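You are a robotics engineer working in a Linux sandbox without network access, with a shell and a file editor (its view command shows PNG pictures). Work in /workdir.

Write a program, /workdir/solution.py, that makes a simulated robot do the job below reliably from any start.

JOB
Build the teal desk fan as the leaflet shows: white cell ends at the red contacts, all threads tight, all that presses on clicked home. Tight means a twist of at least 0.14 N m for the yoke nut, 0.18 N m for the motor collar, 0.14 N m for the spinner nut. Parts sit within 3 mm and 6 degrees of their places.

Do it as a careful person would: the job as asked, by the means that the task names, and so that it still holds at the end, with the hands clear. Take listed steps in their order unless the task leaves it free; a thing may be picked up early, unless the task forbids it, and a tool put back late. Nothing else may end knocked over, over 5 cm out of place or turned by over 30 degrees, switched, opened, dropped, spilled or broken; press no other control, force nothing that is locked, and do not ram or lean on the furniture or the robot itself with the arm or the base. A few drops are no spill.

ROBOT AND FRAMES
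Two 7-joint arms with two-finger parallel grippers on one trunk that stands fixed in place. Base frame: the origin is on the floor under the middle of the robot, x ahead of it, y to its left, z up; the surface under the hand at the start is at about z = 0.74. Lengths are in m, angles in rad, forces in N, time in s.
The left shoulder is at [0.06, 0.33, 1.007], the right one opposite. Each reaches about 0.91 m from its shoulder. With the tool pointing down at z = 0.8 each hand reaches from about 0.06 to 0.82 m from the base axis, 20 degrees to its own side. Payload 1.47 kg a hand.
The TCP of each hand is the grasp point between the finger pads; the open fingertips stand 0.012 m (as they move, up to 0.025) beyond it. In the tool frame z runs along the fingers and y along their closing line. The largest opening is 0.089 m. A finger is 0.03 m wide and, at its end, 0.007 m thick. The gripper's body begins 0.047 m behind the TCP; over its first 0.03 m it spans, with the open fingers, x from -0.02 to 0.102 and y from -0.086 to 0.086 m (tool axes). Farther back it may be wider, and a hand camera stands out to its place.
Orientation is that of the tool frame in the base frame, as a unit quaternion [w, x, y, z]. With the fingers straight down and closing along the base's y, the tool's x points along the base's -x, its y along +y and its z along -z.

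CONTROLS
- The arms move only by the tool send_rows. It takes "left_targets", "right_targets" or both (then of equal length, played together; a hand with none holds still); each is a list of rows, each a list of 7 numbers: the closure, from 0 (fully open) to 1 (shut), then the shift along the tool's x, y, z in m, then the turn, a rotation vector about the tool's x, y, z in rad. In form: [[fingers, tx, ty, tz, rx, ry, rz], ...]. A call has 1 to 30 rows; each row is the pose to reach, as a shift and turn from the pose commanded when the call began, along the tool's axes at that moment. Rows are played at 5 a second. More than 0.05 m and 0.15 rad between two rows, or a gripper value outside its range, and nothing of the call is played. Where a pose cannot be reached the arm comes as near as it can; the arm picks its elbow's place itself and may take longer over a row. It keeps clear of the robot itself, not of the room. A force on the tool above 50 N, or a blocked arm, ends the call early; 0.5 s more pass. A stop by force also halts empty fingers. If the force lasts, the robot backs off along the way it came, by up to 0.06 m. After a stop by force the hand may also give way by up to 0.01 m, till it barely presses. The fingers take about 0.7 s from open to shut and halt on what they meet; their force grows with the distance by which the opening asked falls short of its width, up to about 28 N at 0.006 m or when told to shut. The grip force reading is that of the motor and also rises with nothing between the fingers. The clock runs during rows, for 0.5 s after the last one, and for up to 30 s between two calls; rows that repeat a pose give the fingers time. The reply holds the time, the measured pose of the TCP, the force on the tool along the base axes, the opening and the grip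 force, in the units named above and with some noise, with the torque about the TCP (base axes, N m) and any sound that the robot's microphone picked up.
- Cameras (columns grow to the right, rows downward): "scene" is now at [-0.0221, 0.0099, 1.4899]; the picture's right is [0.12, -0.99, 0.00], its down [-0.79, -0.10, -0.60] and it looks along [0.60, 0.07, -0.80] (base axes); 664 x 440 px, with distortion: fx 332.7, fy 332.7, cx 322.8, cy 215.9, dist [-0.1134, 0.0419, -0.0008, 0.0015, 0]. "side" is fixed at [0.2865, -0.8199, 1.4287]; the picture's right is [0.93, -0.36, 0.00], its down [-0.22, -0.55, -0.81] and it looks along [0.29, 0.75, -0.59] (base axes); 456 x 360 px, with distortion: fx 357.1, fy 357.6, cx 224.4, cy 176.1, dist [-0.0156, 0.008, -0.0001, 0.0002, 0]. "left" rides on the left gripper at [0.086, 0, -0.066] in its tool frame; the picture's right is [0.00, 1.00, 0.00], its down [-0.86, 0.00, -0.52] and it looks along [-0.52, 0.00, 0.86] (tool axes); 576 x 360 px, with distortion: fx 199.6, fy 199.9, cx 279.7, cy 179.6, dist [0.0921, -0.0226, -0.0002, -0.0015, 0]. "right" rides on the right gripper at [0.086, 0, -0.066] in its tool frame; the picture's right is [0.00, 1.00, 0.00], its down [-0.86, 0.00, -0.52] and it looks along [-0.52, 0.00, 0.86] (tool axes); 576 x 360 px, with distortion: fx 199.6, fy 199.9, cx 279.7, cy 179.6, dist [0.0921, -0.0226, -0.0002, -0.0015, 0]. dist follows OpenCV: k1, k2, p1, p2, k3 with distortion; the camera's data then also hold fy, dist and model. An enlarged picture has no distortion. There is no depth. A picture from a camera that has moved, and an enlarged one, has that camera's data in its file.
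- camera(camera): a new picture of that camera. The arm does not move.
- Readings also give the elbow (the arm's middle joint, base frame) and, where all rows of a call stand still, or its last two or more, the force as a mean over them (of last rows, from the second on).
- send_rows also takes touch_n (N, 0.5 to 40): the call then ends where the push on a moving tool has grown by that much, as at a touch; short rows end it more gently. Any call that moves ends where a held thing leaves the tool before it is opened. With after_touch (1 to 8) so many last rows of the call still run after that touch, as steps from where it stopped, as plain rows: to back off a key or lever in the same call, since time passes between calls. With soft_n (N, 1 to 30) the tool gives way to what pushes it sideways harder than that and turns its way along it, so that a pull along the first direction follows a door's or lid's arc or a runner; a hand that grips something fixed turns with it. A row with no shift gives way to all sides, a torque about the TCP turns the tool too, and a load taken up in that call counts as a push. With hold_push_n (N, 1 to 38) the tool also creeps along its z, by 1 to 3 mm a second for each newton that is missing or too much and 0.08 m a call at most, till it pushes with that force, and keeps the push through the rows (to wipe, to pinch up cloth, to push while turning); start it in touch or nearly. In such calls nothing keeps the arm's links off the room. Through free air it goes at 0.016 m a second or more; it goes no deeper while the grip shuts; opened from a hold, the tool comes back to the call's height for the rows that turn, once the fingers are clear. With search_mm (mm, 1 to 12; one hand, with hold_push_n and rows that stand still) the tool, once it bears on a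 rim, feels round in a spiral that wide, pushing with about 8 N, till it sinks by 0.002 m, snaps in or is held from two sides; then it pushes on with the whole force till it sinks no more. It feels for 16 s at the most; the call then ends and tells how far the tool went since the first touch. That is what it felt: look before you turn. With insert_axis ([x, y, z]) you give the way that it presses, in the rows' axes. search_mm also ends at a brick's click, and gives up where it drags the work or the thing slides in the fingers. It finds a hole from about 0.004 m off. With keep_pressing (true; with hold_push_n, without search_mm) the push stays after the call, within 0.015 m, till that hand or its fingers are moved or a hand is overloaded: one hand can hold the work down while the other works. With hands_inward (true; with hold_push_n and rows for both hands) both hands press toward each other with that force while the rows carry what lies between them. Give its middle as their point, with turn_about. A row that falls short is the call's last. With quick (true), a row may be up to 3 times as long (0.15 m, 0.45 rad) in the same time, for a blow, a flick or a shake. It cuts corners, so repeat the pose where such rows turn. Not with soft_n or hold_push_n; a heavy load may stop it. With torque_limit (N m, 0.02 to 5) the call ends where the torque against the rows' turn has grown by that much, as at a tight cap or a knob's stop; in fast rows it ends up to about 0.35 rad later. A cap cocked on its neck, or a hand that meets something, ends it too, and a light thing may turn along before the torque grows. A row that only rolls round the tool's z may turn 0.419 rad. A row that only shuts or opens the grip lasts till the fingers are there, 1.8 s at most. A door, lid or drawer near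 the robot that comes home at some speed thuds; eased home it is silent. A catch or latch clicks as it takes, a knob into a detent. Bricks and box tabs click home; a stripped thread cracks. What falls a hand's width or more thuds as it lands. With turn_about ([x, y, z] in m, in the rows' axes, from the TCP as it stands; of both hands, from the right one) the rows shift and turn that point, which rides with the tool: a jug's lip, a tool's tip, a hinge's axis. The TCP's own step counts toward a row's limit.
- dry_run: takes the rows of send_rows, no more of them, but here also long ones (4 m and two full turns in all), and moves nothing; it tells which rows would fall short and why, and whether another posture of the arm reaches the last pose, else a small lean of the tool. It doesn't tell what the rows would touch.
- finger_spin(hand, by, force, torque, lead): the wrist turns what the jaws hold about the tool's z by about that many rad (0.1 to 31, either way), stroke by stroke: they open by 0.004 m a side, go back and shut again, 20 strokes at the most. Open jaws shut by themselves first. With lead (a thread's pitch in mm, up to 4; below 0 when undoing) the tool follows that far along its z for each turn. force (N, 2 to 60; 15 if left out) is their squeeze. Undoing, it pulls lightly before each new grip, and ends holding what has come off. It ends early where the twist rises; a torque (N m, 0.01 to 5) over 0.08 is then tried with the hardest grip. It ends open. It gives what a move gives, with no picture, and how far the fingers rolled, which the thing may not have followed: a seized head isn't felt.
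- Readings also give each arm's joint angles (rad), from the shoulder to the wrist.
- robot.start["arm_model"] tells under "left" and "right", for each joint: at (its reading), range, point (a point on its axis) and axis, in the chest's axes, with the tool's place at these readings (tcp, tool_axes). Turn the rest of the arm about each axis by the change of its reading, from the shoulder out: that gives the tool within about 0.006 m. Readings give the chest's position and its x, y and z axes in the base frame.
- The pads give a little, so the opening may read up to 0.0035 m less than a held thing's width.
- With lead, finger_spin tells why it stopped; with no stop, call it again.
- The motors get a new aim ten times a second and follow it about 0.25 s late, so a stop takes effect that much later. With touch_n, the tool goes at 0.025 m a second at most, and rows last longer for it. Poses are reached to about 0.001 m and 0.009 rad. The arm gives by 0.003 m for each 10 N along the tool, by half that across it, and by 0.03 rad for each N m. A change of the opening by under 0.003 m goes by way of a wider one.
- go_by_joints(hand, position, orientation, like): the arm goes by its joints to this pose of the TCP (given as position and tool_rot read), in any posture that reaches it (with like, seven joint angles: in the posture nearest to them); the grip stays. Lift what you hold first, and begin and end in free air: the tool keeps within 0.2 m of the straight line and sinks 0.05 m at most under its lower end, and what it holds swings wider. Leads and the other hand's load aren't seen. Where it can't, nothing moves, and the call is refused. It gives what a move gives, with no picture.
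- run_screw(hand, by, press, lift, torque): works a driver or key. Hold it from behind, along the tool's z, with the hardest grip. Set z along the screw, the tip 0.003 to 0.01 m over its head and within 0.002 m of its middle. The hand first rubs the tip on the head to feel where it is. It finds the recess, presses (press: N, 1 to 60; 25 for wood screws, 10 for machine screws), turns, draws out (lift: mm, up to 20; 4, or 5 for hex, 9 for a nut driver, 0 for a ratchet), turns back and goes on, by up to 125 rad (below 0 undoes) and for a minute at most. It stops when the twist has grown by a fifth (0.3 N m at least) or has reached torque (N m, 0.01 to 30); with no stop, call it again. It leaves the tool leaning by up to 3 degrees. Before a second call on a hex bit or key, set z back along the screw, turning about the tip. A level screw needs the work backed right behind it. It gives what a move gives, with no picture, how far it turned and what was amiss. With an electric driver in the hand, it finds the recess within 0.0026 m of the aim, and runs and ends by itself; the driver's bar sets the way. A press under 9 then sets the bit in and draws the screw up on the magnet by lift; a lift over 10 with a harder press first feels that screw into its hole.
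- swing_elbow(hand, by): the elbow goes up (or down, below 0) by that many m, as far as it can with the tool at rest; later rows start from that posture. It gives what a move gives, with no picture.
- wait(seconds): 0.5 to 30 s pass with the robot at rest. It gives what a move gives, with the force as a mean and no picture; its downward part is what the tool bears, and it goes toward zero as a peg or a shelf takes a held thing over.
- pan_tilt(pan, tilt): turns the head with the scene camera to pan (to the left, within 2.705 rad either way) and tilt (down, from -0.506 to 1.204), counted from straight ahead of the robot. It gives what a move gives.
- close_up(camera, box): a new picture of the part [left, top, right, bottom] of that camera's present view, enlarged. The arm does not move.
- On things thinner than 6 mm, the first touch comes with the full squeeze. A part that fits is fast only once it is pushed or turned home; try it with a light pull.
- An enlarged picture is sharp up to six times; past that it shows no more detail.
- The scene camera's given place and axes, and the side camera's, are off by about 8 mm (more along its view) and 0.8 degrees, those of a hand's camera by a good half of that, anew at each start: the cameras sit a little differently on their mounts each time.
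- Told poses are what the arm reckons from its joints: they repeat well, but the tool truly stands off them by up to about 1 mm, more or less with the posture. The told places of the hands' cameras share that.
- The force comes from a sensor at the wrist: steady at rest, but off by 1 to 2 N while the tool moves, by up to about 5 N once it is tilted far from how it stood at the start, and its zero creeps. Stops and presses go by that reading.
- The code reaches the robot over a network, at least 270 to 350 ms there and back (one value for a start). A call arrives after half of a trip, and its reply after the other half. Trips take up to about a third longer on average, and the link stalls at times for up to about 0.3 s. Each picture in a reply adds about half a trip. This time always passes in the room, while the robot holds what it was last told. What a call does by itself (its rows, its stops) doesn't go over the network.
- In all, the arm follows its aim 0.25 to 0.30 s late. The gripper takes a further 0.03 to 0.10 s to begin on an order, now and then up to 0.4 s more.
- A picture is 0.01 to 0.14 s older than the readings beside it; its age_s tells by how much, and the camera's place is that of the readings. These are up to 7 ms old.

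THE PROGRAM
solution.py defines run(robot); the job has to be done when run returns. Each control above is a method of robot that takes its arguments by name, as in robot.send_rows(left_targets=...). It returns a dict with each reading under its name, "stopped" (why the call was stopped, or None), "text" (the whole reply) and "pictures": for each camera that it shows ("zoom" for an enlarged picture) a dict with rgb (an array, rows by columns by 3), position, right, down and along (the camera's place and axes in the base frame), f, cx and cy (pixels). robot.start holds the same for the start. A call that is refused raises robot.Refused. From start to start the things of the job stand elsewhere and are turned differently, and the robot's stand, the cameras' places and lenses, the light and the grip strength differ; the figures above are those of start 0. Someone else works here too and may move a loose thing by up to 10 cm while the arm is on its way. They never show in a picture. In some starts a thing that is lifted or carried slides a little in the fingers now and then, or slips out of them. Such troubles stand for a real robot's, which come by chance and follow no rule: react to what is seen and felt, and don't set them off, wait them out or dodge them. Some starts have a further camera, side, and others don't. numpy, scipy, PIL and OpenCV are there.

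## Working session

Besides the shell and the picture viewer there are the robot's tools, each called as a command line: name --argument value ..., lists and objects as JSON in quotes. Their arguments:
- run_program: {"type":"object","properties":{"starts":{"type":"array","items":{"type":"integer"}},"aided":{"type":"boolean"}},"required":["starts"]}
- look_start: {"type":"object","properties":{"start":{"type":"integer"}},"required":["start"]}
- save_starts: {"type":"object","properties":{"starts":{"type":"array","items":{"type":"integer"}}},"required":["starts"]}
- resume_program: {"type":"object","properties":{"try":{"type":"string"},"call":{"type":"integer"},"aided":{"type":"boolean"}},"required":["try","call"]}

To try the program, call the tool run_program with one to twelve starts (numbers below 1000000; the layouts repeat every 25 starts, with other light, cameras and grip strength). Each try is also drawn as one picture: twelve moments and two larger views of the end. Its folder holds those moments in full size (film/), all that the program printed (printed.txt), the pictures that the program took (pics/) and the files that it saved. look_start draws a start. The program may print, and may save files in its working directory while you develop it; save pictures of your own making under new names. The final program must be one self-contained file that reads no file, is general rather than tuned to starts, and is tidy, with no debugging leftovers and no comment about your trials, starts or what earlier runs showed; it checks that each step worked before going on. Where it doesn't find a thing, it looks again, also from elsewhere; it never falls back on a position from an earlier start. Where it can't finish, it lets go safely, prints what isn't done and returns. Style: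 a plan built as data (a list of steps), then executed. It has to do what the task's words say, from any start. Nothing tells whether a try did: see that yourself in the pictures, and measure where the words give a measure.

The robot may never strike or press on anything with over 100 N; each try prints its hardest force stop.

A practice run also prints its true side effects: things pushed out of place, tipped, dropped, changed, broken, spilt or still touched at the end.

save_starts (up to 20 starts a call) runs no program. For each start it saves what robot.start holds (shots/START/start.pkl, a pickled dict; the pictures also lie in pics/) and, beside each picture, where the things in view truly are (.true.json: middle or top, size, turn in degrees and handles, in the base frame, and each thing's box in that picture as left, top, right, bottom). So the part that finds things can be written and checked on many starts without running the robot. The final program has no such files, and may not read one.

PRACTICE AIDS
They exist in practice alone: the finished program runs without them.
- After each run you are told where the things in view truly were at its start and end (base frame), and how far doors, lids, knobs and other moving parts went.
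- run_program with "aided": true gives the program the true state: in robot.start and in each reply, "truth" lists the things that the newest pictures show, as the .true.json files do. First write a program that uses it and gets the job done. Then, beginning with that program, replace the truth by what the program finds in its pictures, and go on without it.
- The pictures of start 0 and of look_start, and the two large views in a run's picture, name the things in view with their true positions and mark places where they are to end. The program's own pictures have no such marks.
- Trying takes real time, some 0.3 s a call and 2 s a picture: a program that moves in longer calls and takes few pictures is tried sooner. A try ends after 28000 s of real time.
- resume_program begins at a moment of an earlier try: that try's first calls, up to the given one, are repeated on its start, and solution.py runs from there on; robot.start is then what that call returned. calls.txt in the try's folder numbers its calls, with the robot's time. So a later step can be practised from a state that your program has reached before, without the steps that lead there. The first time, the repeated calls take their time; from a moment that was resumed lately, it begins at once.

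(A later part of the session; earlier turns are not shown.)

View /workdir/v/a.png

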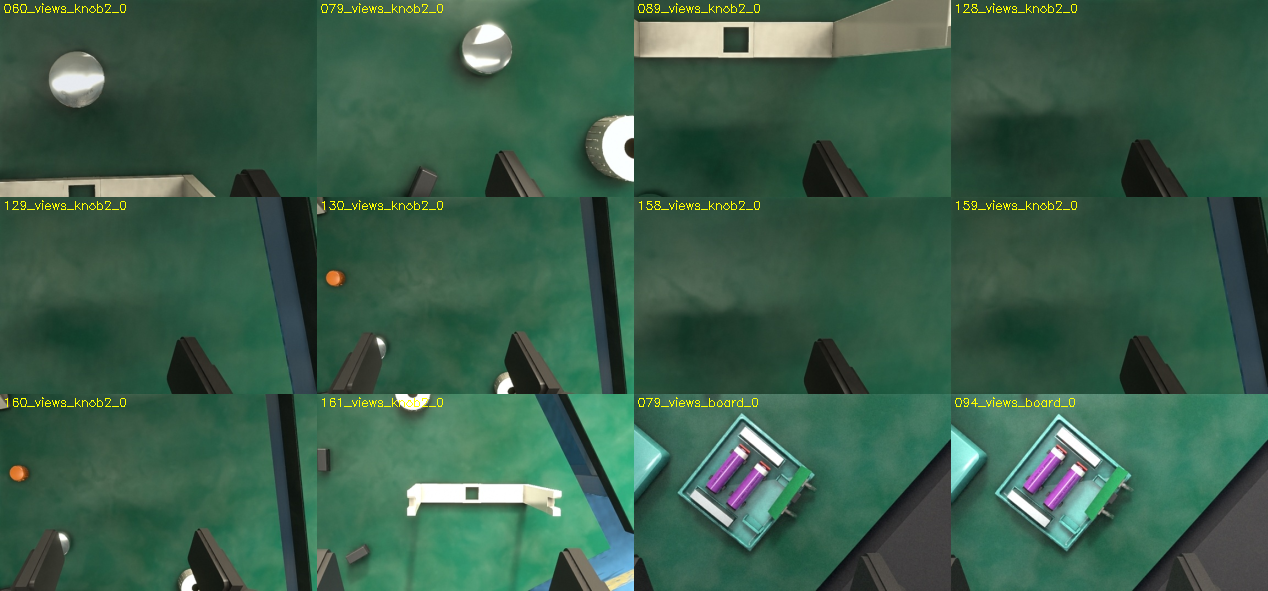

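```bash
cd /workdir/src; wc -l *.py; cat geom.py shape.py parts.py
```

```text
   242 arm.py
   398 builder.py
   250 detect.py
   240 eyes.py
   103 geom.py
   148 grips.py
   403 handler.py
   130 parts.py
   199 picture.py
   189 shape.py
   138 world.py
  2440 total
"""Builds the teal desk fan of the leaflet with a two-armed robot."""
import copy
import functools
import itertools
import math
import re
from dataclasses import dataclass, replace

import cv2
import numpy as np
from numpy.linalg import inv
from scipy.ndimage import maximum_filter1d
from scipy.optimize import least_squares
from scipy.spatial import cKDTree
from scipy.spatial.transform import Rotation
from scipy.stats import qmc

MM = 0.001
TABLE_Z = 0.74
UP = np.array([0.0, 0.0, 1.0])


# --------------------------------------------------------------------------
# Poses (4 x 4 matrices)
# --------------------------------------------------------------------------

def pose(position=(0, 0, 0), rotvec=(0, 0, 0)):
    T = np.eye(4)
    T[:3, :3] = cv2.Rodrigues(np.array(rotvec, float))[0]
    T[:3, 3] = position
    return T


def flat(x=0.0, y=0.0, z=0.0, yaw=0.0):
    c, s = math.cos(yaw), math.sin(yaw)
    return np.array([[c, -s, 0, x], [s, c, 0, y], [0, 0, 1, z], [0, 0, 0, 1.0]])


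def flat_mm(x=0.0, y=0.0, z=0.0, degrees=0.0):
    return flat(x * MM, y * MM, z * MM, math.radians(degrees))


def apply(T, points):
    return np.asarray(points) @ T[:3, :3].T + T[:3, 3]


def rotvec(T):
    return Rotation.from_matrix(T[:3, :3]).as_rotvec()


def twist(T):
    return np.r_[T[:3, 3], rotvec(T)]


def nudge(six):
    return pose(six[:3], six[3:])


def yaw_of(T):
    return math.atan2(T[1, 0], T[0, 0])


def tilt_of(T):
    return math.acos(min(1.0, max(-1.0, T[2, 2])))


def toppled(T):
    return tilt_of(T) > 0.6


def wrap(angle, period=2 * math.pi):
    return (angle + period / 2) % period - period / 2


def norm(v):
    return float(np.linalg.norm(v))


def shifted(T, shift):
    out = T.copy()
    out[:3, 3] += shift
    return out


def raised(T, height):
    return shifted(T, UP * height)


def turned_about(axis, angle, T):
    """The pose T, turned about the upright line through the origin of the pose axis."""
    return flat(*axis[:2, 3], 0, angle) @ flat(*-axis[:2, 3]) @ T


def ramp(x, zero, one):
    return np.clip((x - zero) / (one - zero), 0, 1)


def grid(centre, radius, step):
    """Places on a level square grid within a circle."""
    count = int(radius / step)
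    xy = np.mgrid[-count:count + 1, -count:count + 1].reshape(2, -1).T * step
    xy = xy[np.linalg.norm(xy, axis=1) <= radius + 1e-9]
    return np.c_[xy, np.zeros(len(xy))] + centre


# --------------------------------------------------------------------------
# Shapes: outlines (mm) drawn up between two heights
# --------------------------------------------------------------------------

def oblong(width, depth, x=0.0, y=0.0, corner=0.0):
    signs = ((1, 1), (-1, 1), (-1, -1), (1, -1))
    if not corner:
        return np.array(signs) * [width / 2, depth / 2] + [x, y]
    arcs = []
    for k, sign in enumerate(signs):
        angles = np.radians(90 * k + np.linspace(0, 90, 5))
        middle = np.array(sign) * [width / 2 - corner, depth / 2 - corner] + [x, y]
        arcs.append(middle + corner * np.c_[np.cos(angles), np.sin(angles)])
    return np.vstack(arcs)


def disc(diameter, x=0.0, y=0.0, flats=None):
    """A circle, or with flats one that is cut to that width along x."""
    if flats is None:
        angles = np.linspace(0, 2 * math.pi, 48 if diameter > 35 else 24, endpoint=False)
    else:
        start = math.acos(flats / diameter)
        half = np.linspace(start, math.pi - start, 10)
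        angles = np.r_[half, half + math.pi]
    return diameter / 2 * np.c_[np.cos(angles), np.sin(angles)] + [x, y]


class Solid:
    """An outline, perhaps with holes, between two heights.

    top, side and foot say how far these edges can be trusted in a picture; fillet is their radius.
    Faces that mirror their surroundings show their colour only where they look upward, and only from afar.
    """

    def __init__(self, outline, low, high, colour=None, holes=(), top=1.0, side=1.0, foot=0.3,
                 fillet=0.0, mirror=False, frame=np.eye(4)):
        self.loops = [outline * MM] + [hole[::-1] * MM for hole in holes]
        self.low, self.high, self.fillet = low * MM, high * MM, fillet * MM
        self.colour, self.mirror = colour, mirror
        self.trust = (top, side, foot)
        self.frame = frame
        self.starts = np.vstack(self.loops)
        self.spans = np.vstack([np.roll(loop, -1, 0) - loop for loop in self.loops])
        self.lengths = np.linalg.norm(self.spans, axis=1)
        self.outward = self.spans[:, ::-1] * [1, -1] / self.lengths[:, None]
        counts = np.cumsum([0] + [len(loop) for loop in self.loops])
        self.before = np.concatenate([np.roll(np.arange(a, b), 1) for a, b in zip(counts, counts[1:])])
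        self.corners = apply(frame, [(*xy, z) for xy in self.loops[0] for z in (self.low, self.high)])
        self.centred = np.ptp(np.linalg.norm(self.corners[:, :2], axis=1)) < 1e-6 and len(outline) > 20

    def around(self, spacing):
        """Evenly spaced places on the outline, and the stretch that each lies on."""
        ends = np.cumsum(self.lengths)
        count = max(4, int(ends[-1] / spacing))
        along = (np.arange(count) + 0.5) * ends[-1] / count
        k = np.searchsorted(ends, along)
        return self.starts[k] + self.spans[k] * (1 - (ends[k] - along) / self.lengths[k])[:, None], k

    def heights(self, spacing):
        count = max(1, int((self.high - self.low) / spacing))
        return self.low + (np.arange(count) + 0.5) * (self.high - self.low) / count

    def inside(self, spacing):
        """Evenly spaced places within the outline."""
        low, high = self.starts.min(0), self.starts.max(0)
        counts = np.maximum(2, (high - low) // spacing).astype(int)
        xy = low + (np.mgrid[:counts[0], :counts[1]].reshape(2, -1).T + 0.5) * (high - low) / counts
        above = np.c_[xy, np.full(len(xy), self.high + MM)]
        return xy[self.hides(apply(self.frame, above), apply(self.frame, [1e-3, 2e-3, -1e3]))]

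    def skin(self, spacing):
        """Points on the faces, with their normals and whether they lie on a flank."""
        (xy, k), inner = self.around(spacing), self.inside(spacing)
        rows = [np.c_[xy, np.full(len(k), z), self.outward[k], np.tile([0, 1], (len(k), 1))]
                for z in self.heights(spacing)]
        rows += [np.c_[inner, np.tile([z, 0, 0, way, 0], (len(inner), 1))]
                 for z, way in ((self.low, -1), (self.high, 1))]
        rows = np.vstack(rows)
        return apply(self.frame, rows[:, :3]), rows[:, 3:6] @ self.frame[:3, :3].T, rows[:, 6] > 0

    def cloud(self, spacing):
        """Points that stand for the solid when clearances are worked out."""
        xy = np.vstack([self.around(spacing)[0], self.starts[self.lengths > spacing]])
        rims = [np.c_[xy, np.full(len(xy), z)] for z in (self.low, self.high)]
        return np.vstack([apply(self.frame, np.vstack(rims)), self.skin(2 * spacing)[0]])

    def edges(self, eye, spacing):
        """Points, directions, outward directions and trust of the edges that face the eye."""
        eye = apply(inv(self.frame), eye)
        facing = np.sum((eye[:2] - self.starts) * self.outward, 1) > 0
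        xy, k = self.around(spacing)
        ways = np.c_[self.spans[k] / self.lengths[k, None], np.zeros(len(k))]
        rows = []
        for z, sign, trust in ((self.high, 1, self.trust[0]), (self.low, -1, self.trust[2])):
            seen = facing[k] | ((eye[2] - z) * sign > 0)
            rows.append(np.c_[xy, np.full(len(k), z), ways, self.outward[k], np.tile([sign, trust], (len(k), 1))][seen])
        sharp = np.sum(self.outward * self.outward[self.before], 1) < 0.8
        for j in np.flatnonzero((facing != facing[self.before]) | (sharp & facing)):
            out = self.outward[j] + self.outward[self.before[j]]
            rows.append(np.array([[*self.starts[j], z, 0, 0, 1, *out, 0, self.trust[1]] for z in self.heights(spacing)]))
        rows = np.vstack(rows)
        rows = rows[rows[:, 9] > 0]
        turn = self.frame[:3, :3].T
        return apply(self.frame, rows[:, :3]), rows[:, 3:6] @ turn, rows[:, 6:9] @ turn, rows[:, 9]

    def hides(self, points, eye):
        """Whether this solid stands between each point and the eye."""
        back = inv(self.frame)
        points, eye = apply(back, points), apply(back, eye)
        rays = eye - points
        gap = self.starts[None] - points[:, None, :2]
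        with np.errstate(divide="ignore", invalid="ignore"):
            cross = rays[:, :1] * self.spans[:, 1] - rays[:, 1:2] * self.spans[:, 0]
            t = (gap[..., 0] * self.spans[:, 1] - gap[..., 1] * self.spans[:, 0]) / cross
            s = (gap[..., 0] * rays[:, 1:2] - gap[..., 1] * rays[:, :1]) / cross
            meets = (s >= 0) & (s < 1)
            z = points[:, 2:] + t * rays[:, 2:]
            hidden = np.any(meets & (t > 0) & (t < 1) & (z > self.low) & (z < self.high), 1)
            for level in (self.low, self.high):
                at = (level - points[:, 2]) / rays[:, 2]
                hidden |= (at > 0) & (at < 1) & (np.sum(meets & (t > at[:, None]), 1) % 2 == 1)
        return hidden


class Sheet(Solid):
    """A thin, nearly flat face with the given corners."""

    def __init__(self, corners, colour, trust):
        middle = corners.mean(0)
        frame = pose(middle * MM)
        frame[:3, :3] = Rotation.align_vectors([np.cross(corners, np.roll(corners, -1, 0)).sum(0)], [UP])[0].as_matrix()
        level = apply(inv(frame), corners * MM)
        super().__init__(level[:, :2] / MM, -0.1, 0, colour, top=trust, side=0, foot=0, frame=frame)
        self.rim = np.vstack([corners, corners[:1]]) * MM

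    def edges(self, eye, spacing):
        xy, k = self.around(spacing)
        ways = np.diff(self.rim, axis=0)[k]
        points = self.rim[k] + ways * (np.linalg.norm(xy - self.starts[k], axis=1) / self.lengths[k])[:, None]
        out = np.c_[self.outward[k], np.zeros(len(k))] @ self.frame[:3, :3].T
        return points, ways / np.linalg.norm(ways, axis=1, keepdims=True), 10 * out, np.full(len(k), self.trust[0])


def hidden_by(solids, points, eye):
    hidden = np.zeros(len(points), bool)
    for solid in solids:
        if not hidden.all():
            hidden[~hidden] = solid.hides(points[~hidden], eye)
    return hidden


def seen_edges(solids, eye, spacing):
    """The edges that an eye sees, each moved to where its fillet shows it."""
    edges = [solid.edges(eye, spacing) for solid in solids]
    fillets = np.concatenate([np.full(len(edge[0]), solid.fillet) for solid, edge in zip(solids, edges)])
    points, ways, out, trust = (np.concatenate(x) for x in zip(*edges))
    seen = ~hidden_by(solids, points + 0.15 * MM * out, eye)
    aside = np.cross(ways, eye - points)
    aside /= np.linalg.norm(aside, axis=1, keepdims=True) + 1e-12
    lean = np.sum(aside * out, 1, keepdims=True)
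    shown = np.where(np.abs(lean) > 1, aside * np.sign(lean), out / math.sqrt(2))
    points = points + (shown - out) * (fillets * (np.linalg.norm(out, axis=1) < 1.5))[:, None]
    return [x[seen] for x in (points, ways, out, trust)]


class Shape:
    """A thing made of solids. It looks the same again after a turn by period (0: after any)."""

    def __init__(self, period, *solids):
        self.period = math.radians(period)
        self.solids = solids
        self.corners = np.vstack([solid.corners for solid in solids])
        self.middle = (self.corners.min(0) + self.corners.max(0)) / 2
        self.radius = float(np.linalg.norm(self.corners - self.middle, axis=1).max())

    def cloud(self):
        return np.vstack([solid.cloud(max(3 * MM, self.radius / 25)) for solid in self.solids])

    def key(self):
        """The same shape with only those edges trusted that tell how it is turned."""
        solids = [copy.copy(solid) for solid in self.solids]
        for solid in solids:
            if solid.centred:
                solid.trust, solid.colour = (0, 0, 0), None
        return Shape(math.degrees(self.period), *solids)


# --------------------------------------------------------------------------
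# The things on the bench (mm; the origin is the middle of the underside)
# --------------------------------------------------------------------------

BOTH = (-1, 1)
CELL_ROWS = (-4, 30)
ALONG_X = pose((0, 0, 9.2 * MM), (0, math.pi / 2, 0))
FAINT = dict(top=0.3, side=0.0, foot=0.0)
BLANK = dict(top=0.0, side=0.0, foot=0.0)

BASE = Shape(
    360,
    Solid(oblong(137.5, 127.5), 0, 4.5, "teal", top=0.3, side=0.7, foot=0.6),
    Solid(oblong(132.5, 122.5, corner=5), 4.5, 12.6, "teal", [oblong(128.4, 118.4, corner=3)], top=0.5, side=0, foot=0),
    *(Solid(oblong(52, 8, 0, y), 4, 7.6, "dark") for y in CELL_ROWS),
    *(Solid(oblong(4.2, 16, 34.95 * k, y), 4, 20.75, "red" if k > 0 else "dark") for y in CELL_ROWS for k in BOTH),
    *(Solid(oblong(5.8, 2.8, 22 * i, y + 11.1 * k), 4, 17.2, "dark") for y in CELL_ROWS for i in BOTH for k in BOTH),
    *(Solid(oblong(17.5, 69.7, 52 * k, 14), 4, 10.5, "teal", [oblong(15.5, 67.5, 52 * k, 14)], **FAINT) for k in BOTH),
    *(Solid(oblong(3.6, 28, 40.5 * k, -42), 4, 11.8, "teal", **FAINT) for k in BOTH))

WEIGHT = Shape(180, Solid(oblong(12.1, 64), 0, 19.9, "light", mirror=True, side=0.4, foot=0.3, fillet=0.8))

CELL = Shape(
    360,
    Solid(disc(18.5), -32.3, 24.5, "purple", top=0.5, foot=1.0, frame=ALONG_X),
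    Solid(disc(18.5), 24.5, 31.6, "light", foot=0.5, fillet=0.2, frame=ALONG_X),
    Solid(disc(8), 31.6, 33, frame=ALONG_X, **BLANK))

BOARD = Shape(
    180,
    Solid(oblong(75.8, 24), 0, 2.4, "lime", side=0, foot=0.1),
    Solid(oblong(13.7, 21.2), 2.4, 11.5, "dark", foot=0.5),
    *(Solid(oblong(11.9, 12, 22 * k), 2.4, 9.6, "light", mirror=True, side=0.2, foot=0.1) for k in BOTH),
    *(Solid(disc(5.9, 22 * k), 9.6, 36, "light", mirror=True, side=0.4) for k in BOTH))

SHELL = Shape(
    360,
    Solid(oblong(136.6, 126.2, corner=5.7), 0, 27.25, "teal", side=0.5, fillet=2.0),
    *(Solid(disc(8.75, 22 * k, -42), 27.25, 27.3, "dark", top=3.0, side=0, foot=0) for k in BOTH),
    Solid(oblong(18, 18, 0, 14), 27.3, 31.5, "teal", top=0.7, side=0.5, foot=0.5),
    Solid(disc(8, 0, 14), 32.7, 48.3, "grey", top=0.3, side=1.5),
    Solid(disc(6, 0, 14), 48.3, 49.7, top=0.7, side=0, foot=0))

KNOB = Shape(0, Solid(disc(20.4), 0, 13.7, "light", side=0.4, fillet=0.8))

YOKE = Shape(
    180,
    Solid(oblong(144, 26), 0, 5.6, "light", [oblong(18.8, 18.8)], side=0.3),
    *(Solid(oblong(8, 26, 76 * k), 0, 94.3, "light", top=0.2) for k in BOTH),
    *(Solid(oblong(8, 7.67, 76 * k, 9.165 * i), 94.3, 109, "light", top=0.3, foot=0) for k in BOTH for i in BOTH),
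    *(Solid(oblong(8, 5.7, 76 * k, 10.15 * i), 109, 111, "light", side=0, foot=0) for k in BOTH for i in BOTH))

NUT = Shape(0, Solid(disc(30.2), 4, 16.2, "dark", [disc(8.65)], side=0.4),
            Solid(disc(22), 0, 4, "dark", [disc(8.65)], **FAINT))

DRUM = Shape(
    180,
    Solid(disc(130.4), 0, 51.8, "teal", [disc(125.1)], side=0.5),
    Solid(disc(38), 0, 19.9, "teal", [disc(32.1)], side=0.3, foot=0),
    *(Solid(oblong(3, 16, 12.8 * k), 3, 19.9, "teal", top=0.7, side=0, foot=0) for k in BOTH),
    *(Solid(oblong(6.5, 18.2, 68.25 * k), 25, 39, "teal", top=1.5, side=0.5) for k in BOTH),
    *(Solid(oblong(8.6, 9.9, 75.8 * k), 29.2, 38.7, "teal", top=3.0, side=1.5, foot=1.0) for k in BOTH))

CLIP = Shape(180, Solid(oblong(12.8, 31), 0, 5.8, "dark", top=0.6, side=0.6, foot=1.0),
             Solid(oblong(11.45, 30.3), 5.8, 14, "dark", side=0.6, foot=0))

MOTOR = Shape(
    180,
    Solid(disc(28.1, flats=22), 0, 21.7, "light", mirror=True, side=0.3, foot=0.2, fillet=0.2),
    Solid(disc(11.9), 21.7, 27, "orange", side=0.7, foot=0.7),
    Solid(disc(5.9), 27, 53.7, "grey", top=0.4, side=0.6, mirror=True))

COLLAR = Shape(0, Solid(disc(46.3), 12, 15, "light", [disc(14.8)], side=0, foot=0),
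               Solid(disc(46.3), 0, 12, "light", top=0, side=0.3))

BLADE = np.array([(10.6, -7.8, 0.2), (23.4, -14.1, 0.2), (37.7, -18.5, 0.2), (54.1, -17.6, 0.2),
                  (54.3, 17.6, 11.3), (41.2, 7.8, 11.3), (27.7, 3.5, 11.0), (13.0, 1.7, 11.1)])
IMPELLER = Shape(
    72,
    Solid(disc(26), 0, 19, "grey", [disc(6.6)], side=0.3, foot=0),
    *(Sheet(apply(flat_mm(degrees=72 * k), BLADE), "grey", 0.4) for k in range(5)))

SPINNER = Shape(0, Solid(disc(22.4), 0, 10, "orange", top=0.4, side=0.4),
                Solid(disc(19.9), 10, 12.7, "orange", top=0.7, side=0, foot=0))

GRILLE = Shape(
    0,
    Solid(disc(136.7), 0, 21.9, "light", [disc(125.2)], side=0.5),
    Solid(disc(86.5), 19, 21.9, "light", [disc(82.1)], **FAINT),
    Solid(disc(42.2), 19, 31.5, "light", [disc(30.6)], side=0.2, foot=0))

CAP = Shape(0, Solid(disc(38.3), 6, 13.2, "light", mirror=True, side=0.3, foot=0.2, fillet=0.8),
            Solid(disc(29), 0, 6, **BLANK))

RACK_FLOOR = 6.2 * MM
RACK = Shape(
    180,
    Solid(oblong(71.5, 63.3), 0, 6.2, "dark", side=0.5, foot=0.5),
    *(Solid(oblong(6, 3, 26 * k, y), 6.2, 15, "dark", **FAINT) for k in BOTH for y in (-28, -6, 6, 28)))

LEAFLET = Shape(360, Solid(oblong(305, 510, 152.5), -3, 0, "light", side=0, foot=0,
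                           frame=pose(rotvec=(0, -math.radians(55), 0))))

BENCH = Shape(180, Solid(oblong(845, 1222), -1, 0, "mat", side=0, foot=0))


def grounded(shape, T):
    """How a shape that is turned like T rests over the origin of a level surface."""
    return shifted(T, -np.r_[apply(T, shape.middle)[:2], apply(T, shape.corners)[:, 2].min()])


TOPPLED = {
    WEIGHT: [(0, 90)],
    BOARD: [(108, 0)],
    KNOB: [(90, 0), (180, 0)],
    YOKE: [(90, 0)],
    NUT: [(90, 0), (180, 0)],
    CLIP: [(0, 90), (180, 0)],
    MOTOR: [(0, 90), (90, 0), (0, 104), (108, 0)],
    COLLAR: [(90, 0), (180, 0)],
    SPINNER: [(90, 0), (180, 0)],
    CAP: [(90, 0), (180, 0)],
}


def rests(shape):
    """The ways in which a shape may come to rest, the upright one first."""
    return [np.eye(4)] + [grounded(shape, pose(rotvec=np.radians([*tip, 0]))) for tip in TOPPLED.get(shape, ())]
```

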